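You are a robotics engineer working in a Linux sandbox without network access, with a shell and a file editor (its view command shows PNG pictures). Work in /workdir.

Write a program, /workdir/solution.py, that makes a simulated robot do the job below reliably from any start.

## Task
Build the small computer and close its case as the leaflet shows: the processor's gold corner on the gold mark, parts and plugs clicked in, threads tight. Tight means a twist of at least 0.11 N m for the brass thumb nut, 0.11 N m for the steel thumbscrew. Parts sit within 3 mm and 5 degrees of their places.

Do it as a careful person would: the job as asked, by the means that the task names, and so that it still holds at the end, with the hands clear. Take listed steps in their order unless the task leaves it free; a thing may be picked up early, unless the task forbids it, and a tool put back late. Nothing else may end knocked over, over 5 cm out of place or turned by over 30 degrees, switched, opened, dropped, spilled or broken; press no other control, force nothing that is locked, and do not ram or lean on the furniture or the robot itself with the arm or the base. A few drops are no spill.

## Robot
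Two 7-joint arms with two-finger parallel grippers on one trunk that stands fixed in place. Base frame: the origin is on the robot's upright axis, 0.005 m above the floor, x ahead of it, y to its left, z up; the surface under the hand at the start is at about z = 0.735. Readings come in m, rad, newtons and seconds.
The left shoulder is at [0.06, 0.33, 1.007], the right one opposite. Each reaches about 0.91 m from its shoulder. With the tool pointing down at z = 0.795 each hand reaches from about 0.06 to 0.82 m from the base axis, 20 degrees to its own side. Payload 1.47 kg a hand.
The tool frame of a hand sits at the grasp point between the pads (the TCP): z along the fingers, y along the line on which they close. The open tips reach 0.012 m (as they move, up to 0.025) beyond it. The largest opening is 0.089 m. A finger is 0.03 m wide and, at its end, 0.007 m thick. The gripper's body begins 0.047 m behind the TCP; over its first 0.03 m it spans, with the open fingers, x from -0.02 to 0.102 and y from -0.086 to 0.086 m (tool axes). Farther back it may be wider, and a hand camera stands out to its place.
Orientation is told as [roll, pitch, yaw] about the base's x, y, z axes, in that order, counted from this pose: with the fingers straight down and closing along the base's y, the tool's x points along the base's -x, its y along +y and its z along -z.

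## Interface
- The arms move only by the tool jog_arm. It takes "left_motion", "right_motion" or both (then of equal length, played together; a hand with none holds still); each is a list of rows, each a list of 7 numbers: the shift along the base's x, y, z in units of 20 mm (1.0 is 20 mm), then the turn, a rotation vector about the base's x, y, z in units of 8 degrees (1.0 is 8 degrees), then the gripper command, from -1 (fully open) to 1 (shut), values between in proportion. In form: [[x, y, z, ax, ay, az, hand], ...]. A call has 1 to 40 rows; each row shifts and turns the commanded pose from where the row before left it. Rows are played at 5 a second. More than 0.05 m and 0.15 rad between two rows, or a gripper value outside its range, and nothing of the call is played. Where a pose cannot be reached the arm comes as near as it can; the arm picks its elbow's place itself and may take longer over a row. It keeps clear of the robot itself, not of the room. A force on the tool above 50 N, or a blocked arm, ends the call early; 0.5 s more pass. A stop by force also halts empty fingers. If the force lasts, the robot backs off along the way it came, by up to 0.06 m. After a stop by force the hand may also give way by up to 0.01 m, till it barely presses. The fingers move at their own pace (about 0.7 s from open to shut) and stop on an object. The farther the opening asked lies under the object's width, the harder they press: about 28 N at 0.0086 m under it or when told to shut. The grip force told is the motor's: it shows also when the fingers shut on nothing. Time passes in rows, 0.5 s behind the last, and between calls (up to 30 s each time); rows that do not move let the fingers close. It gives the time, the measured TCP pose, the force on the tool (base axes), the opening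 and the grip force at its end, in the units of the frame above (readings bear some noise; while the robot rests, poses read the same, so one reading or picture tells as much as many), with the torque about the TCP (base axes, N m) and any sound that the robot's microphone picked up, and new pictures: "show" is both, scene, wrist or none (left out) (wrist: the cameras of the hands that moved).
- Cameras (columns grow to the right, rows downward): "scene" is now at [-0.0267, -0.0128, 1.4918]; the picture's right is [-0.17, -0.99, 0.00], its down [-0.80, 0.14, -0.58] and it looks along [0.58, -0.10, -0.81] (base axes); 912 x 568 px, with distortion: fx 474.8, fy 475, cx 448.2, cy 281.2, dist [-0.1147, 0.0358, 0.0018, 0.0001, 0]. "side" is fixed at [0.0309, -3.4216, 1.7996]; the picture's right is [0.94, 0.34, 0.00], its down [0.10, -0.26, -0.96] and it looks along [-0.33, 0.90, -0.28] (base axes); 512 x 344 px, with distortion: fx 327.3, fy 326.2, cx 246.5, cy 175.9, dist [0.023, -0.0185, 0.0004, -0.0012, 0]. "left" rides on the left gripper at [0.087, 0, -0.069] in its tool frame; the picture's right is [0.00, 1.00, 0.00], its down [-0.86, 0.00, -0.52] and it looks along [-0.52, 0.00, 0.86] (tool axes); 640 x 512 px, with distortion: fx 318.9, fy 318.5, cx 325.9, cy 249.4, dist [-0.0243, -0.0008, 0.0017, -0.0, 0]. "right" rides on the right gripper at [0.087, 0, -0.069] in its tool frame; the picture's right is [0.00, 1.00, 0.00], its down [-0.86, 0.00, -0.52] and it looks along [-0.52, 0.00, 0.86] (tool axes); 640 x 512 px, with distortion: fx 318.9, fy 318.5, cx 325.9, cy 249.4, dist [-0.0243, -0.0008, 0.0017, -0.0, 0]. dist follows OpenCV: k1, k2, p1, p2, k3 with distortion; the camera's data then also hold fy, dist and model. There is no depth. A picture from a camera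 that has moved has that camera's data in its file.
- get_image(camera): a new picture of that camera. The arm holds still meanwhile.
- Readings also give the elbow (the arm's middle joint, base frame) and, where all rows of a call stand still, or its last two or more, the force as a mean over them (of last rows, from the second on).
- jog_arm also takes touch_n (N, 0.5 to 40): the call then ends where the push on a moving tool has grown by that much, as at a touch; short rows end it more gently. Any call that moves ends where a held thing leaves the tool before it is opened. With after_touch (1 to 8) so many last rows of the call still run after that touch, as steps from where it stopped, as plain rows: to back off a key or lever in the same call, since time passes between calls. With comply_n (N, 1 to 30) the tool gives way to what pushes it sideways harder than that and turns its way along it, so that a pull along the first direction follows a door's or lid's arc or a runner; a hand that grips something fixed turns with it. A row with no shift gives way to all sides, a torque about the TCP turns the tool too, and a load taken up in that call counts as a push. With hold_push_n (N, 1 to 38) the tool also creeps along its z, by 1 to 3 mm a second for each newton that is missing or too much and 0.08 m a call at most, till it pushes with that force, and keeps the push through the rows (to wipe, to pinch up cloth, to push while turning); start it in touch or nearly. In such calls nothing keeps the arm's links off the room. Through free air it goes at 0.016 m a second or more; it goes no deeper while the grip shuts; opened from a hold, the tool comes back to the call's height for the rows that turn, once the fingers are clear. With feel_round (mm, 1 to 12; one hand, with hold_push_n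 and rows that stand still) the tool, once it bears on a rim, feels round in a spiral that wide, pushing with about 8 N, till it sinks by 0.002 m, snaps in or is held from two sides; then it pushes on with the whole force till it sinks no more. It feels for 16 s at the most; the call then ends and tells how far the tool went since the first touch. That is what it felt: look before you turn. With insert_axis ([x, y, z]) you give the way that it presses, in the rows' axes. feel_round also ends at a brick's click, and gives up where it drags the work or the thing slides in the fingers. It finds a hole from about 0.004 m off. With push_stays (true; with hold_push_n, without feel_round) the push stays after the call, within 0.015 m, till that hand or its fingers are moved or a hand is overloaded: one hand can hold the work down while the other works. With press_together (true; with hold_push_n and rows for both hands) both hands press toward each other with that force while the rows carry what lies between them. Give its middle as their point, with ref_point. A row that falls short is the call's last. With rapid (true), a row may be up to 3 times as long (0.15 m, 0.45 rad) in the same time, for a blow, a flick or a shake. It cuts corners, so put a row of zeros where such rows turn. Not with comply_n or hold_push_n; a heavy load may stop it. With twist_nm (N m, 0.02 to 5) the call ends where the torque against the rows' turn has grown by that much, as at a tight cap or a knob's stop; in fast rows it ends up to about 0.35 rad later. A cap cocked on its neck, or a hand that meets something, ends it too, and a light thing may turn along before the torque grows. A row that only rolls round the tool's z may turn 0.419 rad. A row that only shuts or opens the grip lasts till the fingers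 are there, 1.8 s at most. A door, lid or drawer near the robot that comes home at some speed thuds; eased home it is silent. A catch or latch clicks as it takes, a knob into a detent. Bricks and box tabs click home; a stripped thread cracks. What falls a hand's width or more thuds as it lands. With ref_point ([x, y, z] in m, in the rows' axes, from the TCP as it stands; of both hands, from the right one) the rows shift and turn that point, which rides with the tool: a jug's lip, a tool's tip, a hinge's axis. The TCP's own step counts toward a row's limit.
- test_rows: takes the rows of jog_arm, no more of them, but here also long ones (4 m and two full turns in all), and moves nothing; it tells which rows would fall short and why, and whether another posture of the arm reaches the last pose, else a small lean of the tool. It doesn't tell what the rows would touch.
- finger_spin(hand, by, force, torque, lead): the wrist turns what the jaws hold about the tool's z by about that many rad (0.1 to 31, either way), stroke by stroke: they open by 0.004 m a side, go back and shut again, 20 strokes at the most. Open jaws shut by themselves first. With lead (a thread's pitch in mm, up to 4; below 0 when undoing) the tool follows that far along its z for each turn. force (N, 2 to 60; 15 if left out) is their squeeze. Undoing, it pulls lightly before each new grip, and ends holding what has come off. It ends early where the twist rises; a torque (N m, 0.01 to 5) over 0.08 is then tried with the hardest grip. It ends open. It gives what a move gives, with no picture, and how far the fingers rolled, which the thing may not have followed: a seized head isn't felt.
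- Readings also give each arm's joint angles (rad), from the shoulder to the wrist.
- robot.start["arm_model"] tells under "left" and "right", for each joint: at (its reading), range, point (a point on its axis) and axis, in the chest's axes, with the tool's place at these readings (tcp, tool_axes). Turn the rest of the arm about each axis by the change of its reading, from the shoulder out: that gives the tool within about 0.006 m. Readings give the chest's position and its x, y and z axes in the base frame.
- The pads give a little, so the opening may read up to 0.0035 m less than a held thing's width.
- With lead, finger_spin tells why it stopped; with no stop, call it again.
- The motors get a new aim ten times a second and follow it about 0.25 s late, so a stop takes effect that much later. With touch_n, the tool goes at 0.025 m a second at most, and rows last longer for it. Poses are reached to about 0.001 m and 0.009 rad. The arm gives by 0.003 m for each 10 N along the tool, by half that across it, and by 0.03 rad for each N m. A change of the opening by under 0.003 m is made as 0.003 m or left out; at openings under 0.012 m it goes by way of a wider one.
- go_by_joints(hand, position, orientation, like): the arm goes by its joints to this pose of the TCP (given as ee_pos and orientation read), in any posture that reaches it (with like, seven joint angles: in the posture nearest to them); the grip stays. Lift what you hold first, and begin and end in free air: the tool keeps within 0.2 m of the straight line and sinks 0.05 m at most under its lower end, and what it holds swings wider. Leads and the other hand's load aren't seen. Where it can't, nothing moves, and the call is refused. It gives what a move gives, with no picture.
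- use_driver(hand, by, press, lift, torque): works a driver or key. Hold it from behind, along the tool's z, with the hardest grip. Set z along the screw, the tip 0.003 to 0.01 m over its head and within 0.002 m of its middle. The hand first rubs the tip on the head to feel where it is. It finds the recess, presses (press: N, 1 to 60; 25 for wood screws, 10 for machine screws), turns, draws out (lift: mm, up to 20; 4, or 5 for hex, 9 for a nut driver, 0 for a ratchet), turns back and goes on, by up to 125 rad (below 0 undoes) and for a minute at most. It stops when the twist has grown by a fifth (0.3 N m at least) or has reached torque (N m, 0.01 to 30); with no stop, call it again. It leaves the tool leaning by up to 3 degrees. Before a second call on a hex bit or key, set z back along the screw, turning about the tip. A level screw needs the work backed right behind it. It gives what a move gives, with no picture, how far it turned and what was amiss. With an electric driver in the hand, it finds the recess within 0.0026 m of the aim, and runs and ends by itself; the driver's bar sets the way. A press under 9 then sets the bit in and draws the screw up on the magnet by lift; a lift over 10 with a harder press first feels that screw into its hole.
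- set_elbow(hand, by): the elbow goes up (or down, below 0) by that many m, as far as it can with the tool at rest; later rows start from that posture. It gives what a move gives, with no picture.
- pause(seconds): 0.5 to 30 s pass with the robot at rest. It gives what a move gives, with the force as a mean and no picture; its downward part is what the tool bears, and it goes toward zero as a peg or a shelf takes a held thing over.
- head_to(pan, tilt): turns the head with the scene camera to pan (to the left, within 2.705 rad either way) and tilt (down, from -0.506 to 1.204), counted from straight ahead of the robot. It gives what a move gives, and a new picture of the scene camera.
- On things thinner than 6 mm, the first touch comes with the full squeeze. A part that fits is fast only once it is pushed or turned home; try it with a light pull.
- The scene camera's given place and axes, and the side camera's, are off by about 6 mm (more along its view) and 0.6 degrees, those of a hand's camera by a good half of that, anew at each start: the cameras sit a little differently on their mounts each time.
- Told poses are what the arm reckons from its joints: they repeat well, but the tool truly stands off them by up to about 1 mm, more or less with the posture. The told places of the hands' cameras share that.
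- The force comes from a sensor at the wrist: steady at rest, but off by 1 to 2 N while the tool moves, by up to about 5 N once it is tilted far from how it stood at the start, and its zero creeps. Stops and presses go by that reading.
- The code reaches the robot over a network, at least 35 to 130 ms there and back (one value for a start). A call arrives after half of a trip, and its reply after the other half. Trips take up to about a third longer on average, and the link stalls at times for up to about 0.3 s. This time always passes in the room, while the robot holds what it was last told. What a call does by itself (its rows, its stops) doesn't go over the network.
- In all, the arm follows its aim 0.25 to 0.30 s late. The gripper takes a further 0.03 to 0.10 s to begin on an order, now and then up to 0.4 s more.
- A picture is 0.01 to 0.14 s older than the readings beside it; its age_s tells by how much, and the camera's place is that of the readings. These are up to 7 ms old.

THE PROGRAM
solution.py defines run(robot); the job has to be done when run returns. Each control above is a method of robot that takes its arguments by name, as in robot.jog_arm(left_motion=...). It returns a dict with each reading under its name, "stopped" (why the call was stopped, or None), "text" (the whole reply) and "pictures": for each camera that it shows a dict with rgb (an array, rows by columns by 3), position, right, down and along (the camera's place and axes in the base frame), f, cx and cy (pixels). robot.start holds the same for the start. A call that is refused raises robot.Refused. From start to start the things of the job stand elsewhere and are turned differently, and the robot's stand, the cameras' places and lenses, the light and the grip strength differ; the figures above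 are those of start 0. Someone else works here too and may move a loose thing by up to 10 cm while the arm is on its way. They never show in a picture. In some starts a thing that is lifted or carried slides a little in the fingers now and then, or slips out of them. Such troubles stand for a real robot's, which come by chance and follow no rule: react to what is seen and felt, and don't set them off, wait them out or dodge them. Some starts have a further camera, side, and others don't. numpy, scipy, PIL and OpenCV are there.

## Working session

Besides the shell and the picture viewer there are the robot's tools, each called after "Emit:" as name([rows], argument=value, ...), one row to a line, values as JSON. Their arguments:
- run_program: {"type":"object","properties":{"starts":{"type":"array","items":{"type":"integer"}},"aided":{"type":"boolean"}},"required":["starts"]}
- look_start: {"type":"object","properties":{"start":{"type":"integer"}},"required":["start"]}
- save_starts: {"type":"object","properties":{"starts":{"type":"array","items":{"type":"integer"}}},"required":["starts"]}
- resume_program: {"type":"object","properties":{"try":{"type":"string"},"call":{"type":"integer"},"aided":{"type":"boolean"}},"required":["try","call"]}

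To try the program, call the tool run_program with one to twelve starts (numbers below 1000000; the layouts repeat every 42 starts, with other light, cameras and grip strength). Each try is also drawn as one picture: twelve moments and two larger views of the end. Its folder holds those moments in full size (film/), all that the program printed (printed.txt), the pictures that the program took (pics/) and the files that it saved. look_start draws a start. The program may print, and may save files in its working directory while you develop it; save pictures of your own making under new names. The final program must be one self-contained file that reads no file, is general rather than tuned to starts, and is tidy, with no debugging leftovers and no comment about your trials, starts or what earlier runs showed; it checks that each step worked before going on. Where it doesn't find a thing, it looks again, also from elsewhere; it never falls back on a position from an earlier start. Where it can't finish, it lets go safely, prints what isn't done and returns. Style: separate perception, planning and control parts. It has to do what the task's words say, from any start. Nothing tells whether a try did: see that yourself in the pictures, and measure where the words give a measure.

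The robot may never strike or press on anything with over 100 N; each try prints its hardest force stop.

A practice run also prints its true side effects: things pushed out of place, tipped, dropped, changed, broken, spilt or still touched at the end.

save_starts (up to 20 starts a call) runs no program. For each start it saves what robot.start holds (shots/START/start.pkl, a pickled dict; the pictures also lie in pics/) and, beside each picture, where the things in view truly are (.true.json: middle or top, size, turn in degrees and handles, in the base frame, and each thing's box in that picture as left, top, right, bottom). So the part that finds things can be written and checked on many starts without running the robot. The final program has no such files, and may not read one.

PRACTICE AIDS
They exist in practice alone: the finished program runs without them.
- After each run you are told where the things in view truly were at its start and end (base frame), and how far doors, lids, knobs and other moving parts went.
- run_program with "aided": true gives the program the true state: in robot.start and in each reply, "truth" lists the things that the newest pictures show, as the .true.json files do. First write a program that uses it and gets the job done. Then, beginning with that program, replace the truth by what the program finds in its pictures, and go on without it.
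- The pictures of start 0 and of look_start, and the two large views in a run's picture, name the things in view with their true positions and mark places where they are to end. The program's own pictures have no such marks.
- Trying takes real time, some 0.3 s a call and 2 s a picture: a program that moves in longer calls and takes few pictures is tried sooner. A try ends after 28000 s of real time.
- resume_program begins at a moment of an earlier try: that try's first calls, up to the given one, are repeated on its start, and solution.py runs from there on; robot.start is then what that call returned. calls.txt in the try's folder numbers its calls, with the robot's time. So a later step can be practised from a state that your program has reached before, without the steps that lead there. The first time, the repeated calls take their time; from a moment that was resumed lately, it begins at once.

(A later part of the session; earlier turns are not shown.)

```bash
cd /workdir && cat src/r_hand.py src/t_job.py
```

```text
# ======================================================================================
# Control: the hands, and the skills built from their moves
# ======================================================================================

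TOOL_DOWN = pose(np.diag([-1.0, 1.0, -1.0]))


def orientation_of(T):
    """A tool pose's roll, pitch and yaw as the robot counts them. Where they are not unique, any of them will do."""
    with warnings.catch_warnings():
        warnings.simplefilter("ignore")
        return Rotation.from_matrix((T @ TOOL_DOWN)[:3, :3]).as_euler("xyz")


class Failed(Exception):
    """A step did not work out."""


class Refusal(Failed):
    """The robot would not make a move."""


class Stuck(Exception):
    """A hand cannot get free, so the arms must not move any more."""


class Hand:
    """One arm with its gripper and camera. Both hands share the robot's latest readings."""

    def __init__(self, robot, side, readings):
        self.robot, self.side, self.readings = robot, side, readings
        chest = pose(Rotation.from_matrix(np.array(readings["chest axes"]).T).as_matrix(), readings["chest position"])
        self.kinematics = Kinematics(robot.start["arm_model"][side], chest)
        self.mount, self.error = np.eye(4), np.eye(4)
        self.aim, self.opening = self.T, self.width
        self.part, self.grip, self.fumbles = None, None, 0
        self.clicked, self.at_lead, self.trail = False, False, collections.deque(maxlen=8)

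    def _reading(self, name):
        return np.array(self.readings[f"{self.side}_{name}"], float)

    @property
    def T(self):
        told = pose(Rotation.from_euler("xyz", self._reading("orientation")).as_matrix(), self._reading("ee_pos"))
        return self.error @ told @ TOOL_DOWN

    @property
    def joints(self):
        return self._reading("joint angles")

    @property
    def force(self):
        return self._reading("force")

    @property
    def width(self):
        return float(np.clip(self._reading("width"), 0, WIDEST))

    @property
    def load(self):
        """The box round the held part, in the tool's frame."""
        return self.part.bounds.at(inverse(self.grip.T)) if self.part else None

    @property
    def placed(self):
        return gripper_shape(self.width + bool(self.part) * MM).at(self.T)

    def correct(self, change):
        """Takes in by how much the tool truly stands off its reading; that holds until the arm swings elsewhere."""
        self.error, self.aim = rigid(change @ self.error), rigid(change @ self.aim)
        if self.part:
            self.part.T = self.T @ inverse(self.grip.T)

    def _call(self, control, aim=None, **arguments):
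        """Runs a control. The robot goes on from `aim`, or from where the tool is if the call ended early."""
        try:
            reply = getattr(self.robot, control)(**arguments)
        except self.robot.Refused as refusal:
            log("REFUSED", self.side, control, self.joints, {k: np.array(v) for k, v in arguments.items()}, self.readings["left_joint angles"], self.readings["right_joint angles"])  #DEV
            raise Refusal(f"the robot refused a move: {refusal}") from refusal
        self.readings.update(reply)
        reply["short"] = bool(reply["stopped"]) or any("out of reach" in name for name in reply)
        self.aim = self.T if aim is None or reply["short"] else aim
        if self.part:
            self.part.T = self.T @ inverse(self.grip.T)
        heard = str(reply.get("heard"))
        self.clicked = heard.rfind("snap") > heard.rfind("pop") or self.clicked and "pop" not in heard
        log_call(self, control, aim, arguments, reply)  #DEV
        if self.part and self.width < 0.5 * MM:
            self.part.astray, self.part = True, None
            raise Failed("it slipped out of the fingers")
        if self.part and self.at_lead and self.width < self.grip.width - 1.8 * MM:
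            self.grip, self.fumbles = Grip(shift(z=0.02) @ self.grip.T, self.width), np.inf
            raise Failed("the fingers have slid from the plug onto its lead")
        if self.part and self.width < self.grip.width - 6 * MM:
            self.grip, self.fumbles = Grip(self.grip.T, self.width), np.inf
            raise Failed("it has twisted in the fingers")
        return reply

    def jog(self, targets, pace=0.2, rest=1, **options):
        """Moves straight through the poses at a pace in m/s, then rests for some rows."""
        grip, rows, before = float(np.clip(1 - self.opening / (WIDEST / 2), -1, 1)), [], self.aim
        for T in targets:
            step = step_between(before, T)
            count = int(np.ceil(max(np.linalg.norm(step[:3]) / (0.2 * pace), np.linalg.norm(step[3:]) / 0.12, 1e-6)))
            rows += [[*(step / count / np.repeat((0.02, 8 * DEG), 3)).tolist(), grip]] * count
            before = T
        rows += [[0.0] * 6 + [grip]] * rest
        for first in range(0, len(rows), 40):
            reply = self._call("jog_arm", before, **{f"{self.side}_motion": rows[first:first + 40]}, **options)
            if reply["short"]:
                break
        return reply

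    def glide(self, *targets, **options):
        """Moves straight through free air."""
        if self.jog(targets, **options)["short"]:
            raise Failed(f"the {self.side} hand was stopped on its way")

    def swing(self, *route, halvings=4):
        """Goes through postures by the joints. With a load the robot refuses some wide swings; those are made in halves."""
        for joints in route:
            self.correct(inverse(self.error))
            start, T = self.joints, self.kinematics.forward(joints)[0][0]
            try:
                if self._call("go_by_joints", T, hand=self.side, position=T[:3, 3].tolist(),
                              orientation=orientation_of(T).tolist(), like=joints.tolist())["short"]:
                    raise Failed(f"the {self.side} arm was stopped on its way")
                self.trail.append(start)
            except Refusal:
                if not halvings:
                    raise
                self.swing((start + joints) / 2, joints, halvings=halvings - 1)

    def touch(self, step, force, pace):
        """Goes on by a step, up to a touch; tells whether there was one."""
        return self.jog([shift(*step) @ self.aim], pace, touch_n=force)["short"]

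    def loaded(self, T, force):
        """The aim at which the springy arm stands at a pose with that much more force on the tool."""
        return stepped(T, -self.kinematics.give(self.joints) @ force)

    def wiggle(self, T, radius):
        """Circles round a pose, out to a radius and back, while pressing down lightly."""
        ways = [min(1, 3 * share, 3 - 3 * share) * bearing(1080 * share) for share in np.linspace(0, 1, 25)]
        self.jog([self.loaded(shift(*radius * way) @ T, 3.5 * Z - 1.5 * way) for way in ways], rest=2)

    def bear_down(self, force, zero):
        """Presses straight down with about that force."""
        self.jog([self.loaded(self.aim, force * Z + zero - self.force)], pace=0.02, rest=2)

    def ease(self):
        """Takes all force off without moving."""
        self.jog([self.T], pace=0.04, rest=2)

    def set_opening(self, opening):
        if abs(opening - self.opening) > MM:
            self.opening = opening
            self.jog([])

    def let_go(self, opening):
        self.part = None
        self.set_opening(opening)

    def look(self, partner):
        picture = self.robot.get_image(camera=self.side)["pictures"][self.side]
        view = View(picture, self.mount, Shape.join([self.placed, partner.placed]), self.joints)
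        view.told = self.error @ view.told
        save_view(view, self)  #DEV
        return view
SETBACKS = Failed, ValueError, IndexError, cv2.error  # the last three come of views that show nothing of use


def persist(skill, *arguments):
    """Tries a skill until it works; if it never does, the last failure stands."""
    for attempts_left in reversed(range(ATTEMPTS)):
        try:
            return skill(*arguments)
        except SETBACKS:
            log("FAILED", traceback.format_exc(0 if isinstance(sys.exc_info()[1], Failed) else 9).strip())  #DEV
            if not attempts_left:
                raise


def run(robot):
    builder = Builder(robot)
    try:
        try:
            persist(builder.survey)
            for part in builder.scene.parts:
                persist(builder.install, part)
        except SETBACKS as failure:
            print(f"Gave up, as {failure}.")
        persist(builder.stand_clear)
    except (*SETBACKS, Stuck) as failure:
        print(f"The hands stay where they are, as {failure}.")
    missing = [part.name for part in builder.scene.parts if not part.seated]
    print(f"Not done: {', '.join(missing)}." if missing else "The computer is built and its case is closed.")
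```

```bash
cd /workdir && cat src/f_scene.py
```

```text
BENCH_HEIGHT = 0.738
BENCH_BY_CASE = shift_mm(-242, 645)
LEAST_MERIT, SURE_MERIT = 0.25, 0.42


class Scene:
    """Where the things are, as far as the pictures have shown."""

    def __init__(self, parts):
        self.case, self.bench, self.leaflet, self.tray = (Thing(*named) for named in (
            ("case", CASE), ("bench", BENCH), ("leaflet", LEAFLET), ("tray", TRAY)))
        self.card_rack, self.disk_rack = Thing("card holder", CARD_RACK), Thing("disk holder", DISK_RACK)
        self.parts, self.hood = parts, next(part for part in parts if part.shape is HOOD)
        self.things = [self.case, self.bench, self.leaflet, self.tray, self.card_rack, self.disk_rack, *parts]

    @property
    def level(self):
        return self.case.T[2, 3]

    def scenery(self, *without):
        return Shape.join([FLOOR] + [thing.placed for thing in self.things if thing.T is not None and thing not in without])

    def held_by(self, thing):
        return [part for part in self.parts if part.home and part.home[0] == thing.name]

    def holder_of(self, part):
        return next((thing for thing in self.things if part in self.held_by(thing)), None)

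    def loose_parts(self):
        return [part for part in self.parts if part.T is not None and not part.home and part is not self.hood]

    def is_behind_case(self, part):
        x, y, _ = apply(inverse(self.case.T) @ part.T, part.middle)
        return x > 0.118 and abs(y) < 0.2

    def nearest_place(self, part):
        """Of the poses in the case that seat a part, the one nearest to how it stands."""
        return min((part.seat @ twin for twin in part.twins), key=lambda place: gap(self.case.T @ place, part.T)[1])

    def is_in_place(self, part, distance=0.002, angle=3 * DEG):
        return np.all(np.less(gap(self.case.T @ self.nearest_place(part), part.T), (distance + part.size / 100, angle)))

    def laden(self, thing):
        """The shape of a thing with the parts that it holds, and the scenery round them."""
        held = self.held_by(thing)
        return Shape.join([thing.shape, *(part.shape.at(part.home[1]) for part in held)]), self.scenery(thing, *held)

    def move(self, thing, T):
        """Gives a thing a new pose, or none; the parts that it holds go with it."""
        thing.T = T
        for part in self.held_by(thing):
            part.T = None if T is None else T @ part.home[1]

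    def obstacles(self, *without):
        """Coarse boxes for the arms to keep off; until the case is found, room for any layout."""
        if self.case.T is None:
            walls = [WALLS[:1].at(flat_pose(x, 0.5, 0.7, yaw * DEG)) for x, yaw in ((0.1, 16), (0.65, -16))]
            return Shape.join([TRUNK, *walls, Shape.of(box((150, 2000), 3000, (0, 900), GREY), box((720, 2000), 3000, (0, 1010), GREY))])
        boxes = [TRUNK, WALLS.at(self.bench.T), CASE_BULK.at(self.case.T)]
        if self.hood.T is None or self.disk_rack.T is None:
            boxes.append(BENCH.at(self.bench.T @ shift(z=0.16)))
        return Shape.join(boxes + [thing.bulk.at(thing.T) for thing in self.things[1:] if thing.T is not None and thing not in without
                                   and (thing.T[2, 3] < self.level + 0.06 or thing is self.hood)])

    def finger_obstacles(self, part, graze):
        """All that the fingers must keep off when they handle a part, less the depth by which they may graze it."""
        shape = Shape.join([self.scenery(part, self.bench), Shape.join([BENCH, WALLS]).at(self.bench.T @ shift_mm(z=-1))])
        shape.half -= graze
        return shape

    def find_case(self, views):
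        """Finds the case roughly; the bench and the leaflet get a first place beside it."""
        ground = Shape.of(box(9000, 9000, (700, 725), BENCH_BLUE))
        T = sweep(CASE, shift(0.57, 0, BENCH_HEIGHT), 0.22, 30, views, ground)[1]
        fit = fit_shape(CASE, T, freedom(T, (7, 7, 9), (0.3, 0.3, 2)), clearest_views(views, CASE.at(T), ground, 1), ground, 5, 2)
        log("find_case", round(fit.support, 2), fit.count, pp(fit.T))  #DEV
        if fit.support > 0.4 and fit.count > 500:
            self.case.T = flat_pose(*fit.T[:3, 3], yaw_of(fit.T))
            self.bench.T, self.leaflet.T = self.case.T @ BENCH_BY_CASE, self.case.T @ shift(0.18, 0.33)
        return self.case.T is not None

    def calibrate(self, views, shifts, turns):
        """Fits the case in each view, then solves for its pose and for the errors of the cameras' mounts."""
        mounts = list({id(view.mount): view.mount for view in views}.values())
        ground = FLOOR.at(shift(z=self.level))
        ground.colour = BENCH.colour
        fits = [fit_shape(CASE, self.case.T, freedom(self.case.T, shifts, turns), [view], ground, 5, 2) for view in views]
        usable = [(view, fit) for view, fit in zip(views, fits) if fit.count > 300 and fit.support > 0.4]
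        arm_error = np.diag(np.repeat((0.35 * MM, 0.04 * DEG), 3) ** 2)
        weights = [np.linalg.cholesky(np.linalg.inv(9 * fit.covariance + arm_error)).T for _, fit in usable]

        def residuals(unknown):
            case, errors = twisted(self.case.T, unknown[:6]), unknown[6:].reshape(-1, 6)
            mount_of = {id(mount): twisted(np.eye(4), error) for mount, error in zip(mounts, errors)}
            apart = [case[2, :2] / (0.03 * DEG), (errors / np.repeat((8 * MM, 0.5 * DEG), 3)).ravel()]
            for (view, fit), weight in zip(usable, weights):
                seen = view.told @ mount_of[id(view.mount)] @ inverse(view.T) @ fit.T
                apart.append(weight @ twist_between(case, seen))
                if view.touch is not None:
                    apart.append((apply(inverse(seen), view.touch)[2:] - BOARD_TOP * MM) / (0.1 * MM))
            return np.concatenate(apart)

        solution = least_squares(residuals, np.zeros(6 + 6 * len(mounts)), loss="soft_l1", x_scale=MM)
        log("calibrate", len(usable), np.array([f.support for f in fits]), "touch", np.array([apply(inverse(f.T), v.touch)[2] * 1e3 - 16 for v, f in usable if v.touch is not None]), "rms", np.sqrt(np.mean(solution.fun ** 2)).round(2), solution.x * 1e3)  #DEV
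        change = twisted(self.case.T, solution.x[:6]) @ inverse(self.case.T)
        for thing in self.things:
            thing.T = None if thing.T is None else change @ thing.T
        for mount, error in zip(mounts, solution.x[6:].reshape(-1, 6)):
            mount[:] = twisted(np.eye(4), error)
        return all(sum(view.mount is mount for view, _ in usable) >= 4 for mount in mounts)

    def fit(self, thing, guess, free, views, tries=1, trace=None):
        shape, scenery = self.laden(thing)
        views = clearest_views(views, shape.at(guess), scenery)
        fit = fit_shape(shape, guess, free, views, scenery, min(1.6 + 35 * thing.size, 6), tries)
        fit.colour = colour_agreement(shape.at(fit.T), views, scenery)
        fit.presence = trace.presence(fit.T) if trace else 0
        buried = scenery.distance(apply(fit.T, thing.middle)) < -MM
        fit.doubts = sum(gap(T, fit.T)[0] < 0.006 for T in thing.misses) + 5 * buried + 3 * self.lacks_support(thing, fit.T)
        return fit

    def anchor(self, views):
        """For each view, the correction that puts the case in its place: the arm's error. Follows the case if it has slid."""
        def fit_each():
            shape = Shape.join([CASE, HOOD.at(self.hood.home[1])]) if self.hood.seated else CASE
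            scenery = self.scenery(self.case, self.hood.seated and self.hood)
            fits = [fit_shape(shape, self.case.T, freedom(self.case.T, 1.3, 0.18), [view], scenery, 5) for view in views]
            log("    anchor", *("%.2f %d %s" % (fit.support, fit.count, tw(self.case.T, fit.T)) for fit in fits))  #DEV
            return fits, max(fits, key=lambda fit: fit.count)

        fits, widest = fit_each()
        if widest.count > 150 and widest.support < 0.4:
            found = self.search(self.case, [self.case.T], 0.11, 30, views)
            if found.support > widest.support + 0.08:
                self.move(self.case, flat_pose(*found.T[:2, 3], self.level, yaw_of(found.T)))
                fits, widest = fit_each()
        good = [fit.count > 80 and fit.support > 0.3 for fit in fits]
        drift = sum(twist_between(self.case.T, fit.T) * usable for fit, usable in zip(fits, good)) / 4
        self.move(self.case, twisted(self.case.T, drift * (1, 1, 0, 0, 0, 1)))
        return [self.case.T @ inverse(fit.T) if usable else np.eye(4) for fit, usable in zip(fits, good)]

    def follow(self, thing, views, shifts, turns, frame=None, further=4):
        """Fits a thing near where it is thought to be, or further off if it is not there; tells its support, or 0 if it is not seen."""
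        frame = shift(*apply(thing.T, thing.middle)) if frame is None else frame
        free = freedom(thing.T, shifts, turns, frame)
        near, far = self.fit(thing, thing.T, free, views), self.fit(thing, thing.T, (free.T * further).T, views, 3)
        fit = max(near, far, key=lambda fit: fit.support * np.sqrt(max(near.count, far.count))
                  - 0.17 * np.linalg.norm(twist_between(thing.T, fit.T) @ np.linalg.pinv(free)))
        log("    follow", thing.name, "near %.2f far %.2f c %.2f n %d" % (near.support, far.support, fit.colour, fit.count), "moved", tw(frame, fit.T @ inverse(thing.T) @ frame))  #DEV
        note_fit(self, thing, fit, views)  #DEV
        seen = (fit.support - 0.18) * np.sqrt(fit.count) > 1.2 and (fit.colour > 0.1 or fit.support > 0.45)
        if seen:
            self.move(thing, fit.T)
        return fit.support * seen

    def stands_out(self, part):
        """Whether a held part's outline shows. The cell mirrors its surroundings, and the black plug is lost in the dark at its socket."""
        return part.shape is not CELL and not (part.shape is POWER_PLUG and self.is_in_place(part, 0.04, np.pi))

    def follow_held(self, part, views, pads):
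        """Fits a part between the pads of a hand. If two views hardly show it there, it may have swung or slid far between them."""
        guesses = [pads @ turn(Y * angle * DEG) @ inverse(pads) @ part.T for angle in (-50, -30, -10, 10, 30, 50)]
        guesses += [shift(*slide * unit(pads[:3, 1] * pads[2, 1] - Z)) @ part.T for slide in (0.011, 0.02)]
        play = (1, 0.4, 1), (0.5, 2, 0.5), pads
        if part.shape is POWER_PLUG:  # its lead and its shadow look much like it, so a shift needs more evidence
            play = (0.7, 0.3, 0.7), (0.3, 1.3, 0.3), pads, (6, 1, 6, 1, 6, 1)
        support = self.follow(part, views, *play)
        if support < 0.39 and len(views) > 1:
            fits = [self.fit(part, T, freedom(T, (3, 0.5, 3), (0.5, 6, 0.5), pads), views, 3) for T in guesses]
            best = max(fits, key=lambda fit: fit.support)
            log("    swung %.2f" % best.support, tw(pads, best.T @ inverse(part.T) @ pads))  #DEV
            if best.support > max(0.42, support + 0.1):
                part.T = best.T
                self.follow(part, views, *play)

    def is_perched(self, thing, T):
        """Whether a loose thing would lie on or lean against something other than the bench."""
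        return thing.shape.at(T).corners()[:, 2].min() > self.level + 0.003 or thing.slant(T, thing.rests) > 10 * DEG

    def lacks_support(self, thing, T):
        """Whether a part with no lead to hang on would be perched where there is nothing to bear it."""
        return (thing in self.parts and thing.meeting is None and self.is_perched(thing, T)
                and thing.shape.at(T).clearance(self.scenery(thing, self.bench), 0.005) > 0.004)

    def follow_resting(self, part, views):
        """Fits a part that rests on something, after the holder that it stands in; tells its support."""
        holder = self.holder_of(part)
        if holder not in (None, self.case) and not self.follow(holder, views, (1, 1, 0), (0, 0, 0.4)):
            return 0
        height, tilt = (0.7, 0.8) if not holder and self.is_perched(part, part.T) else (0.3, 0.1)
        return self.follow(part, views, (1.5, 1.5, height), (tilt, tilt, 0.05 / part.size), further=(4, 4, 1, 1, 1, 4))

    def settle(self, part, views):
        """Lets a loose part tilt or rise, if that fits the views clearly better."""
        frame = shift(*apply(part.T, part.middle))
        level, free = (self.fit(part, part.T, freedom(part.T, *play, frame), views, 3)
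                       for play in (((2, 2, 0.1), (0, 0, 3)), (2, (4, 4, 3))))
        log("    settle", part.name, "%.2f %.2f" % (level.support, free.support), tw(part.T, level.T), tw(part.T, free.T))  #DEV
        part.T = free.T if free.support > level.support + 0.08 else level.T

    def orient(self, part, views, doubted=False):
        """Adds what the views show of a part's markings to the evidence on its way round, and takes the likeliest way."""
        if part.shape in MARKINGS:
            markings, scenery = MARKINGS[part.shape], self.scenery(part)
            views = clearest_views(views, part.placed, scenery, 12 if part.shape is FAN else 4)
            scores = [sum(markings.likeness(part.T @ way, view, scenery) for view in views) for way in markings.ways]
            part.evidence = np.add(part.evidence, scores) - doubted * markings.doubt * np.eye(len(scores))[0]
            log("    orient", part.name, np.array(scores), part.evidence)  #DEV
            best = markings.ways[part.evidence.argmax()]
            part.home, part.origin = (place and (place[0], place[1] @ best) for place in (part.home, part.origin))
            self.relocate(part, part.T @ best)

    @staticmethod
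    def relocate(part, T):
        """Gives a part a pose that may count its ways round otherwise. The evidence on them holds on if it has hardly moved."""
        kept = 0
        if part.shape in MARKINGS and part.T is not None:
            ways = MARKINGS[part.shape].ways
            gaps = np.array([[gap(T @ new, part.T @ old) for old in ways] for new in ways])
            order = gaps[..., 1].argmin(1)
            kept = np.broadcast_to(part.evidence, len(ways))[order] * np.all(gaps[0, order[0]] < (0.015, 0.4))
        part.T, part.evidence = T, kept

    def search(self, thing, guesses, reach, leeway, views, trace=None):
        """The best fit of a thing that rests near one of the guesses."""
        shape, scenery = self.laden(thing)
        found = sorted((sweep(shape, T, reach, leeway, views, scenery, trace) for T in guesses), key=lambda hit: -hit[0])
        log("  swept", [((apply(T, thing.middle)[:2] * 1e3).astype(int).tolist(), round(s, 2)) for s, T in found[:4]])  #DEV
        fits, play = [Fit(None)], 1.2 + 8 * thing.size
        for score, T in found[:8 if trace else 3 + len(found) // 12]:
            if score > 0.6 * found[0][0]:
                height, tilt = (4, 7) if self.is_perched(thing, T) else (0.1, 0)
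                free = freedom(T, (play, play, height), (tilt, tilt, 1.5 + 0.1 / thing.size), shift(*apply(T, thing.middle)))
                fits += [self.fit(thing, T @ way, free, views, 1, trace) for way in turns(1 + (thing is self.hood))]
        fits.sort(key=lambda fit: -fit.merit)
        log("search", thing.name, *("(%.2f s%.2f c%.2f p%.2f n%d %s)" % (f.merit, f.support, f.colour, f.presence, f.count, (apply(f.T, thing.middle) * 1e3).round()) for f in fits[:3] if f.T is not None))  #DEV
        return fits[0]

    def find_near(self, thing, guesses, leeway, views):
        """Finds a large thing within some 14 cm of a guess, by a finer search if need be; tells whether it was found."""
        fit = self.search(thing, guesses, 0.14, leeway, views)
        if fit.support < 0.35:
            tiles = [shift(x, y) @ T for T in guesses for x, y in itertools.product((-0.085, 0, 0.085), repeat=2)]
            fit = max(fit, self.search(thing, tiles, 0.045, leeway, views), key=lambda fit: fit.support)
        if fit.support > 0.22:
            self.move(thing, fit.T)
        return fit.support > 0.22

    def find_fixtures(self, views):
        """Finds the bench, the leaflet, the hood and the holders, with the parts that stand in them."""
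        self.move(self.case, self.case.T)
        self.bench.T, self.leaflet.T = self.case.T @ BENCH_BY_CASE, None
        self.bench.T = fit_shape(BENCH, self.bench.T, freedom(self.bench.T, (8, 8, 0), (0, 0, 0.3), self.case.T), views,
                                 Shape.join([self.scenery(self.bench), TRUNK]), 12).T
        return all([self.find_near(thing, [self.case.T @ shift(x, y) for x in xs], leeway, views) for thing, xs, y, leeway in (
            (self.hood, (-0.08, 0.04, 0.16), -0.43, 90), (self.leaflet, (0.22,), 0.33, 15), (self.tray, (-0.17,), 0.11, 15),
            (self.disk_rack, (-0.1,), 0.42, 60), (self.card_rack, (0.08,), 0.37, 45))])

    def bench_spots(self, part, views):
        """The places on the bench that have a part's colours; for a plug, the places on the power supply that its lead reaches."""
        if part.meeting is not None:
            return apply(self.case.T, [(part.berth[0, 3] + x, y, SUPPLY_TOP * MM) for x in (-0.02, 0, 0.02) for y in (-0.145, -0.12, -0.095)])
        hiding = Shape.join([TRUNK, self.scenery(part, self.bench)[1:]])
        height = part.shape.at(part.rests[0]).centre[:, 2].max()
        grid = apply(self.bench.T, np.dstack(np.broadcast_arrays(*np.ogrid[0:0.6:0.003, -1.24:-0.01:0.003], height)))
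        return colour_spots(part.shape, np.median(part.bounds.half), grid, views, hiding, 10 if part.pitch else 6) - height * Z

    def fit_at_home(self, part, views, trace):
        """The fit of a part in its holder, which is looked for first."""
        holder = self.holder_of(part)
        if not holder or holder is not self.case and not self.find_near(holder, [holder.T], 90, views):
            return Fit(None)
        T = holder.T @ part.home[1]
        fit = self.fit(part, T, freedom(T, 1.5, 1.5), views, 2, trace)
        log("  at home", part.name, "s%.2f c%.2f p%.2f n%d" % (fit.support, fit.colour, fit.presence, fit.count), tw(T, fit.T))  #DEV
        fit.support += -0.1 if holder is self.case else 0.1
        return fit

    def find(self, part, views, trace=None):
        """Finds a part in its holder, where its trace is, or else lying or leaning on the bench; tells the merit of the best fit."""
        def enter(fit, merit):
            ranked.append((merit, fit))
            ranked.sort(key=lambda entry: -entry[0])

        def weigh(guesses, odds=1.0):
            fit = self.search(part, guesses, 0.008 if trace else 0.8 * min(part.size, 0.025), 180, views, trace)
            enter(fit, odds * fit.merit)

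        ranked, at_home = [], self.fit_at_home(part, views, trace)
        enter(at_home, 1.1 * at_home.merit + 0.04)
        for T in part.misses[-1:]:
            unmoved = self.fit(part, T, freedom(T, 2, 3), views, 3, trace)
            enter(unmoved, 0.8 * unmoved.merit)
        if trace:
            weigh(trace.flat_poses())
            weigh(trace.tipped_poses(), 0.88)
        else:
            places = self.bench_spots(part, views)
            for count, rest in enumerate(part.rests):
                if count < 2 or ranked[0][0] < SURE_MERIT + 0.08:
                    weigh([shift(*place) @ rest for place in places])
            for _, fit in ranked[:3]:
                if fit.merit > 0.6 * LEAST_MERIT and ranked[0][0] < SURE_MERIT:
                    foot = shift(*apply(fit.T, part.middle)[:2], part.shape.at(fit.T).corners()[:, 2].min())
                    weigh([foot @ T for T in part.leanings()], 0.88)
        best = ranked[0][1]
        if best.merit > LEAST_MERIT:
            if best is at_home:
                part.T = best.T
            else:
                self.relocate(part, best.T)
                part.home = None
                self.settle(part, views)
            part.astray = best.merit < SURE_MERIT
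            self.orient(part, views)
        return best.merit
```

```bash
cd /workdir && cat src/n_grasps.py
```

```text
APPROACH = 0.055
HOVER = 0.008
HAND_OVER_COST, SET_ASIDE_COST = 3.0, 11.0
CRAMPED_COST, DESPERATE_COST = 9.0, 15.0
STROKE = 1.6  # rad of one turning stroke on a thread
HOOD_LIFT, HOOD_TURNING_PLACE = 0.14, (0.56, -0.33)
GIVING_SLACK, TAKING_SLACK = 0.012, 0.018
EASY_REACH = 0.85  # from a shoulder
DRAG_GRIPS = (top_pinch(0 * Z, X, 0) + top_pinch(0 * Z, Y, 0)  # on a top at the origin, to be dragged along x
              + [grip for lean in (33, 43) for grip in pinch(-5 * bearing(0, 90 + lean), -bearing(0, lean), X, 0, lean / 60)])


@dataclass(eq=False)
class Stance:
    """How a hand stands to a part, and the opening that leaves its fingers room there."""
    hand: "Hand"
    grip: Grip
    twin: np.ndarray
    opening: float
    cost: float
    later: list = ()

    def tool(self, part_pose, back=0.0):
        return part_pose @ self.twin @ self.grip.backed(back)


def cheapest(stances):
    return min((stance for stance in stances if np.isfinite(stance.cost)), key=lambda stance: stance.cost, default=None)


def backward(T, distance):
    return T @ shift(z=-distance)


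def upward(T, distance):
    return shift(z=1.3 * distance) @ T


def finger_room(poses, width, scenery):
    """The opening for a grip that passes through some tool poses, and a cost that grows as the room shrinks."""
    scenery = scenery[np.linalg.norm(scenery.centre - poses[0][:3, 3], axis=1) < scenery.radius + 0.3]

    def free(opening, nudge=np.eye(4)):
        return all(gripper_shape(min(opening, WIDEST)).at(nudge @ T).clearance(scenery, 0.002) > 0.2 * MM for T in poses)

    slacks = list(itertools.takewhile(lambda slack: free(width + slack), np.array((0, 3, 5, 8, 12, 18, 26)) * MM))
    if len(slacks) < 2:
        return WIDEST, np.inf
    sideways = unit(np.cross(poses[0][:3, 1], Z))
    blocked = sum(not free(width + slacks[-1] / 2, shift(*sideways * step * MM)) for step in (-4, -1.5, 1.5, 4))
    return min(width + min(slacks[-1], MM + 0.65 * slacks[-1]), WIDEST), 0.15 * (7 - len(slacks)) ** 2 + 0.5 * blocked ** 2


def waists(part):
    """Places where a part as it lies has two opposite faces side by side: the middle, the way across and the width."""
    shape, up, found = part.shape[part.shape.hard], part.T[2, :3], {}
    for i in np.argsort(-np.prod(shape.half, 1))[:3]:
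        R, half, centre = shape.R[i], shape.half[i], shape.centre[i]
        closings = list(R.T)
        if shape.round[i]:
            level = unit(np.cross(R[:, 2], up + 0.01 * R[:, 0]))
            closings[:2] = axis_rotations(R[:, 2], np.array((0, -12, 12, -24, 24, -60, 60, 90)) * DEG) @ level
        closings = [way for way in closings if abs(way @ up) < 0.55 and (part.meeting is None or abs(way[2]) < 0.5)]  # not across a lead
        top, along = centre + up * (0.999 - shape[[i]].cast(centre + up, -up[None])[0]), R[:, half.argmax()] * half.max()
        places = [centre, top] + [centre + share * along for share in (-0.7, 0.7) if half.max() > 0.012]
        for closing, place in itertools.product(closings, places):
            (near, _, facing_near), (far, _, facing_far) = (shape.cast(place + side * closing, -side * closing[None]) for side in (1, -1))
            if min(facing_near[0] @ closing, -facing_far[0] @ closing) > 0.98 and 2 - near[0] - far[0] < WIDEST - 0.01:
                middle = place + closing * (far - near) / 2
                found[tuple(np.r_[middle * 400, np.abs(closing) * 20, closing @ up * 20].round())] = middle, closing, 2 - near[0] - far[0]
    return found.values()


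def loose_grips(part, scenery):
    """Grips from above that have room on a part as it lies, with the deepest bite for each way of standing to it."""
    up = part.T[2, :3]
    scenery = scenery[np.linalg.norm(scenery.centre - part.T[:3, 3], axis=1) < scenery.radius + 0.25].at(inverse(part.T))
    leans = [0] + [side * lean for lean in (0.25, 0.45, 0.65, 0.85) for side in (-1, 1)]
    for (middle, closing, width), lean, aside in itertools.product(waists(part), leans, (0, -12, 12)):
        along = unit(closing * (closing @ up) - up + lean * np.cross(closing, up))
        lever = np.linalg.norm(np.cross(middle - part.middle, up))
        for bite in (14, 8, 4, 2.5, 1.5):
            tips = middle / MM + bite * along + aside * np.cross(closing, along)
            grips = [grip for grip in pinch(tips, along, closing, round(width / MM, 1), 3 / min(bite, 15 - abs(aside)) + 30 * lever + abs(lean))
                     if all(gripper_shape(grip.width + slack).at(grip.T).clearance(scenery, 0.002) > 0.2 * MM for slack in (3 * MM, 0))]
            if grips and gripper_shape(grips[0].width + 1.5 * MM).at(grips[0].T).clearance(part.shape, 0.002) > 0.5 * MM:
                yield from grips
                break


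@functools.lru_cache(200)
def second_grips(part, grip):
    """The grips that have room on a part beside a first one: each with its twin, its opening and a cost for little room."""
    def swept(width, slack):
        opened = gripper_shape(min(width + slack, WIDEST))
        return Shape.join([gripper_shape(width), opened, opened.at(shift(z=-0.025))])

    holding, found = swept(grip.width, GIVING_SLACK).at(grip.T), []
    for new in (*part.grips, *part.spare_grips):
        taking = swept(new.width, TAKING_SLACK).at(new.T)
        for twin in (twin for twin in part.twins if (twin @ new.T)[:3, 2] @ grip.T[:3, 2] < 0.3):
            room = taking.at(twin).clearance(holding, 0.005)
            if room > -0.5 * MM:
                found.append((new, twin, min(new.width + TAKING_SLACK, WIDEST), 4 * max(0, 1.5 - room / MM) - 50 * room))
    return found


class Planner:
    """Chooses grips, viewpoints and routes for the hands as they stand in the scene."""

    def __init__(self, scene, hands):
        self.scene, self.hands = scene, hands
        self.failures = []  # the hands and tool poses at which a step went wrong
        self.graze = 0.0    # by how much the fingers may overlap the scenery, once they have found no room
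        self.parked = {hand: Reach(hand.kinematics, scene.obstacles()).posture([self.parking(hand)])[0] for hand in hands}

    @staticmethod
    def parking(hand):
        return facing(-Z, X, (0.4, 0.34 if hand.side == "left" else -0.43, 1.13))

    def partner(self, hand):
        return self.hands[hand is self.hands[0]]

    def blame(self, hand, T):
        """A cost that makes a hand stand otherwise where a step has gone wrong before."""
        return sum(1 + (gap(T, tool)[1] < 0.1) for other, tool in self.failures if other is hand and gap(T, tool)[0] < 0.12)

    def reach(self, hand, partner_joints=None, without=None, hands_meet=False, load=None):
        partner = self.partner(hand)
        places, radii = Reach(partner.kinematics, None, load=partner.load).balls(partner.joints if partner_joints is None else partner_joints)
        count = len(partner.kinematics.ball_radii if hands_meet else radii)
        return Reach(hand.kinematics, self.scene.obstacles(hand.part, without), (places[:, :count], radii[:count]), load or hand.load)

    def route(self, hand, poses):
        """Postures that lead to above the first pose, in a posture that suits them all; None if there are none."""
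        reach = self.reach(hand, hands_meet=bool(self.partner(hand).part))
        joints, cost = reach.posture([reach.above(poses[0]), *poses], hand.joints)
        return self.reach(hand).route(hand.joints, joints, hand.trail) if np.isfinite(cost) else None

    def is_free(self, part):
        """Whether a part can be swung about with the arm."""
        return part.meeting is None and part is not self.scene.hood and not part.engaged

    def carrying(self, part, start, end):
        """The poses through which a plug or the hood is carried straight; none for parts that swing with the arm."""
        if part.meeting is not None:
            return [shift(*self.scene.case.T[:3, :3] @ part.detour * MM) @ halfway(start, end), end]
        if part is not self.scene.hood:
            return []
        height, yaw = self.scene.level + HOOD_LIFT, wrap(yaw_of(end) - yaw_of(start))
        turning = [flat_pose(*HOOD_TURNING_PLACE, height, yaw_of(start) + angle) for angle in np.linspace(0, yaw, 6)]
        nearer = shift(*self.scene.case.T[:3, 0] * min(0, 0.62 - start[0, 3])) @ start
        return [shift(z=0.04) @ start] + [shift(z=height - T[2, 3]) @ T for T in (nearer, *turning, end)] + [end]

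    def stances(self, part, part_pose, hand, grip, way_out, carried=(), twins=None):
        """A stance for each twin of a part at a pose; `way_out` gives the tool's pose before or after."""
        scenery = self.scene.finger_obstacles(part, self.graze)
        load = None if grip in part.presses else part.bounds.at(inverse(grip.T))
        reach = self.reach(hand, self.parked[self.partner(hand)], part, load=load)
        for twin in twins or part.twins:
            T, *later = (pose @ twin @ grip.T for pose in (part_pose, *carried))
            if T[2, 2] < -0.3:
                opening, cost = finger_room([T, way_out(T, 0.02), way_out(T, APPROACH), *later], grip.width, scenery)
                if np.isfinite(cost):
                    cost += reach.posture([reach.above(way_out(T, APPROACH)), T, *later])[1]
                    yield Stance(hand, grip, twin, opening, cost + self.blame(hand, T) + 0.1 * grip.cost, later)

    def seating(self, part, hand, grip):
        """The best stance for setting a part into its seat with a grip."""
        if part.pitch and (grip.T[2, 2] > -0.87 or abs(grip.T[2, 1]) > 0.1):
            return None
        seat = self.scene.case.T @ shift(z=part.drop) @ part.seat
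        further = [seat @ turn(-Z * STROKE * share) for share in (0.5, 1) if part.pitch]
        if part.meeting is not None and not hand.part:
            further = self.carrying(part, seat, self.scene.case.T @ part.meeting)
        return cheapest(self.stances(part, seat, hand, grip, upward, further))

    def pressing(self, part):
        """The best stance for pressing on the top of a part that rests in its seat."""
        return cheapest(stance for hand, grip in itertools.product(self.hands, part.presses)
                        for stance in self.stances(part, self.scene.case.T @ part.seat, hand, grip, upward))

    def can_lay(self, hand, T):
        """Whether the hand can bring its part to a pose from above."""
        return bool(cheapest(self.stances(hand.part, shift(z=0.002) @ T, hand, hand.grip, upward, twins=hand.part.twins[:1])))

    def free_place(self, hand):
        """A pose at which the held part touches the bench in a free place, or None. It is turned otherwise after each failure."""
        part, scene = hand.part, self.scene
        spots = apply(scene.case.T, [(x, y, 0.02) for x in np.arange(-0.17, 0.16, 0.03) for y in np.arange(-0.5, 0.52, 0.03)])
        room = scene.obstacles(part, scene.bench).distance(spots) - part.size
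        attitude = hand.aim if hand.aim[2, 2] < -0.7 else facing(-Z, X)
        for spot in spots[np.argsort(0.05 * np.linalg.norm(spots - hand.aim[:3, 3], axis=1) - np.minimum(room, 0.06))[:40]]:
            for way in turns(4):
                lying = pose((turn(Z * len(self.failures)) @ way @ attitude)[:3, :3], spot) @ inverse(hand.grip.T)
                lowest = Shape.join([part.shape, gripper_shape(hand.grip.width).at(hand.grip.T)]).at(lying).corners()[:, 2].min()
                lying = shift(z=scene.level - lowest) @ lying
                if self.can_lay(hand, lying):
                    return lying
        return None

    def takings(self, part, giver, grip, costs):
        """The stances in which the other hand can take a part from a grip, with the costs from there on."""
        taker = self.partner(giver)
        if part.meeting is not None and giver.side == "left":
            return []
        return [Stance(taker, new, twin, opening, HAND_OVER_COST + new.cost + costs[taker, new] + cost)
                for new, twin, opening, cost in second_grips(part, grip) if np.isfinite(costs[taker, new])]

    def costs_to_seat(self, part):
        """For each hand and grip, the cost of getting the part seated from there, by hand-overs if need be."""
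        costs = {}
        for hand, grip in itertools.product(self.hands, (*part.grips, *part.spare_grips)):
            seating = self.seating(part, hand, grip) if grip in part.grips else None
            costs[hand, grip] = seating.cost if seating else np.inf
        for _ in range(2 if part.spare_grips else 0):
            costs = {key: min([cost, *(stance.cost for stance in self.takings(part, *key, costs))]) for key, cost in costs.items()}
        return costs

    def picking(self, part, costs):
        """The stance in which to pick a part up: with its own grips if they have room, else with any that has."""
        def rated(hand, grip, onward, twins):
            for stance in self.stances(part, part.T, hand, grip, backward, carried, twins):
                stance.cost += grip.cost + onward + 3 * abs(stance.tool(part.T)[2, 1])
                yield stance

        carried = self.carrying(part, part.T, self.scene.case.T @ (part.seat if part.meeting is None else part.meeting))
        twins = CELL_TURNS if part.shape is CELL and not part.home else part.twins
        best = cheapest(stance for key, cost in costs.items() if np.isfinite(cost) for stance in rated(*key, cost, twins))
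        if part is self.scene.hood or best and best.cost < (SET_ASIDE_COST + 2 if carried else CRAMPED_COST - 1):
            return best
        scenery = self.scene.finger_obstacles(part, self.graze)
        grips = sorted(loose_grips(part, scenery), key=lambda grip: grip.cost + finger_room([part.T @ grip.T], grip.width, scenery)[1])
        loose = (stance for grip in grips for hand in self.hands for stance in rated(hand, grip, 1, part.twins[:1]) if np.isfinite(stance.cost))
        for count, stance in enumerate(itertools.islice(loose, 720 // len(part.twins))):
            if not best or stance.cost < best.cost:
                ways = [self.seating(part, stance.hand, stance.grip), *self.takings(part, stance.hand, stance.grip, costs)]
                stance.cost += min([SET_ASIDE_COST - 1, *(way.cost for way in ways if way)])
                best = cheapest([stance, best or stance])
            if count > 60 and best.cost < CRAMPED_COST:
                break
        return best

    def dragging(self, part):
        """The stance for dragging a part by its top, a little way to where it has more room."""
        scene, placed = self.scene, part.placed
        scenery, points = scene.scenery(part, scene.bench), placed.inner_points(100)[0]
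        length = max(part.T[:3, :3].T * part.bounds.half.T * (1, 1, 0), key=np.linalg.norm)
        overlap = min(0, placed.clearance(scenery)) - 2.5 * MM

        def is_open(step):
            return (scene.bench.placed.distance(np.r_[(part.centre + 2 * step)[:2], scene.level]) < MM
                    and all(placed.at(shift(*share * step)).clearance(scenery) > overlap for share in (0.25, 0.5, 0.75, 1)))

        def gain(step):
            stretch = min(np.linalg.norm(part.centre + step - hand.kinematics.shoulder) for hand in self.hands)
            return np.minimum(scenery.distance(points + step + 0.012 * Z), 0.04).mean() - 0.5 * max(0, stretch - EASY_REACH)

        steps = sorted((distance * way[:3, :3] @ unit(length) for distance in (0.045, 0.02) for way in turns(16)), key=gain, reverse=True)
        places = [part.centre + share * length for share in (0, -0.5, 0.5)]
        tops = [place + Z * (1 - min(2, *placed.cast(place + Z, -Z[None])[0])) for place in places]
        for step, top in itertools.product(filter(is_open, steps), (top for top in tops if top[2] > scene.level)):
            frame = inverse(part.T) @ facing(Z, step, top)
            grips = [Grip(frame @ grip.T, 0, 10 * grip.cost) for grip in DRAG_GRIPS]
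            stance = cheapest(stance for hand, grip in itertools.product(self.hands, grips)
                              for stance in self.stances(part, part.T, hand, grip, backward, [shift(*step) @ part.T], part.twins[:1]))
            if stance:
                return stance
        return None

    def picking_cost(self, part, hood_pose):
        """What it would cost to pick a part up and seat it if the hood stood at that pose."""
        hood = self.scene.hood
        hood.T, actual = hood_pose, hood.T
        stance, hood.T = self.picking(part, self.costs_to_seat(part)), actual
        return stance.cost if stance else np.inf

    def hood_removal(self, part):
        """The stance for taking the hood to a free place right of the case, away from a part."""
        hood, scenery = self.scene.hood, self.scene.scenery(self.scene.hood, self.scene.bench)
        places = [self.scene.case.T @ flat_pose(x, y, 0, yaw * DEG)
                  for x, y, yaw in itertools.product((0, 0.05, -0.05, 0.1, 0.16), (-0.43, -0.47, -0.39, -0.32), (-90, 90))]
        free = [shift(z=0.012) @ T for T in places if HOOD_BULK.at(T).clearance(scenery) > 0.015]
        free.sort(key=lambda T: -min(HOOD_BULK.at(T).distance(part.centre), 0.1))
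        return cheapest(stance for T in free[:8] for grip in hood.grips
                        for stance in self.stances(hood, hood.T, self.hands[1], grip, backward, self.carrying(hood, hood.T, T)))

    def way_up(self, hand):
        """The pose above a hand at which it is clear of everything: drawn toward the shoulder if it is out of reach."""
        reach, inward = self.reach(hand), unit((hand.kinematics.shoulder - hand.aim[:3, 3]) * (1, 1, 0))
        poses = (reach.above(shift(*inward * distance) @ hand.aim) for distance in (0, 0.015, 0.03, 0.06))
        return next((T for T in poses if len(hand.kinematics.postures(T))), hand.aim)

    def meeting_poses(self, giver, taken, reach):
        """Poses in free air at which the held part could pass to a second tool pose in its frame, each with a cost."""
        given = giver.grip.T
        spread = facing(unit(given[:3, 2] - taken[:3, 2]), given[:3, 2] + taken[:3, 2] + 0.01 * given[:3, 0], giver.part.middle)
        toward_taker = facing(-Y if giver.side == "left" else Y, -Z) @ inverse(spread)
        rolls = (0, -35, 35) if given[:3, 2] @ taken[:3, 2] > -0.9 else (0, -90, 90, 180)
        for (y, cost), yaw, roll in itertools.product(((0.2, 0), (0.08, 0.3)), (0, -35, 35), rolls):
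            T = shift(*apply(self.scene.case.T, (-0.05, y, 0.06))) @ turn(Z * yaw * DEG) @ turn(Y * roll * DEG) @ toward_taker
            T = max((reach.above(T @ tool) @ inverse(tool) for tool in (given, taken)), key=lambda raised: raised[2, 3])
            yield T, cost + 4 * (T[2, 3] - self.scene.level)

    def meeting(self, giver, taking):
        """The pose at which a part is best handed over, and its cost."""
        part, taken, case = giver.part, taking.tool(np.eye(4)), self.scene.case.T
        alone, best = Reach(giver.kinematics, self.scene.obstacles(part), load=giver.load), (None, np.inf)
        for T, surcharge in self.meeting_poses(giver, taken, alone) if part.meeting is None else [(case @ part.meeting, 0)]:
            joints, cost = alone.posture([T @ giver.grip.T, backward(T @ giver.grip.T, APPROACH)], giver.joints)
            cost += surcharge + self.blame(giver, T @ giver.grip.T) + self.blame(taking.hand, T @ taken)
            if cost < best[1]:
                beside, before = self.reach(taking.hand, joints, part, hands_meet=True), backward(T @ taken, 2 * APPROACH)
                way = [beside.above(before), before, *(later @ taken for later in (T, *self.carrying(part, T, case @ part.seat)))]
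                best = min(best, (T, cost + beside.posture(way)[1]), key=lambda option: option[1])
        return best

    def route_to_see(self, hand, target, sights):
        """A route to the first of some sights of a target (direction, distance, camera sides) that the hand can get to."""
        partner = self.partner(hand)
        raised = Reach(partner.kinematics, self.scene.obstacles()).posture([shift(z=0.04) @ partner.aim], partner.joints, 20)[0]
        reach = self.reach(hand, None if raised is None else np.array([partner.joints, raised]))
        for direction, distance, sides in sights:
            poses = [T for T in (tool_to_see(target, direction, distance, side) for side in sides) if reach.hand_room(T) > 0.022]
            joints, cost, T = min(((*reach.posture([T], hand.joints, backhand=0), T) for T in poses), key=lambda option: option[1], default=(0, np.inf, 0))
            if cost < 1.3 and reach.room(joints).min() > 0.018:
                route = reach.route(hand.joints, joints, hand.trail, roundabout=False)
                if route:
                    return route
        return []

    def route_to_watch(self, holder):
        """A route to where the other hand's camera best tells where a held part is."""
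        part, hand = holder.part, self.partner(holder)
        foot = part.T @ shift(z=part.depth / 2)
        scenery = Shape.join([self.scene.scenery(part), gripper_shape(holder.width).at(holder.T)])
        target, nearest = apply(part.T, part.middle * (1, 1, 0.5)), 0.19 + part.size

        def information(camera):
            edges = Edges(View.imagined(camera), part.placed, scenery, 3 + 30 * part.size)
            J = edges.jacobian(foot) * np.repeat((MM, DEG), 3) * edges.weight[:, None]
            return J.T @ J

        def doubt(direction):
            variances = np.diag(np.linalg.inv(known + information(facing(-direction, Z, target + direction * nearest))))
            crossing = max(0, (unit(holder.kinematics.shoulder - target) - unit(hand.kinematics.shoulder - target)) @ direction)
            return variances @ (1, 1, 0.3, 0.1, 0.1, 0) * (1 + 6 * crossing)

        known = information(holder.T @ CAMERA_ON_TOOL) + np.eye(6)
        directions = [bearing(azimuth, tilt) for azimuth in range(0, 360, 30) for tilt in (40, 58)]
        sights = [(value * (nearest + further) ** 2, direction, nearest + further)
                  for direction, value in zip(directions, map(doubt, directions)) for further in (0, 0.04, 0.09)]
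        return self.route_to_see(hand, target, [(direction, distance, [side * unit(np.cross(Z, direction)) - Z for side in (0, -1, 1, -9, 9)])
                                                for _, direction, distance in sorted(sights, key=lambda sight: sight[0])])
```

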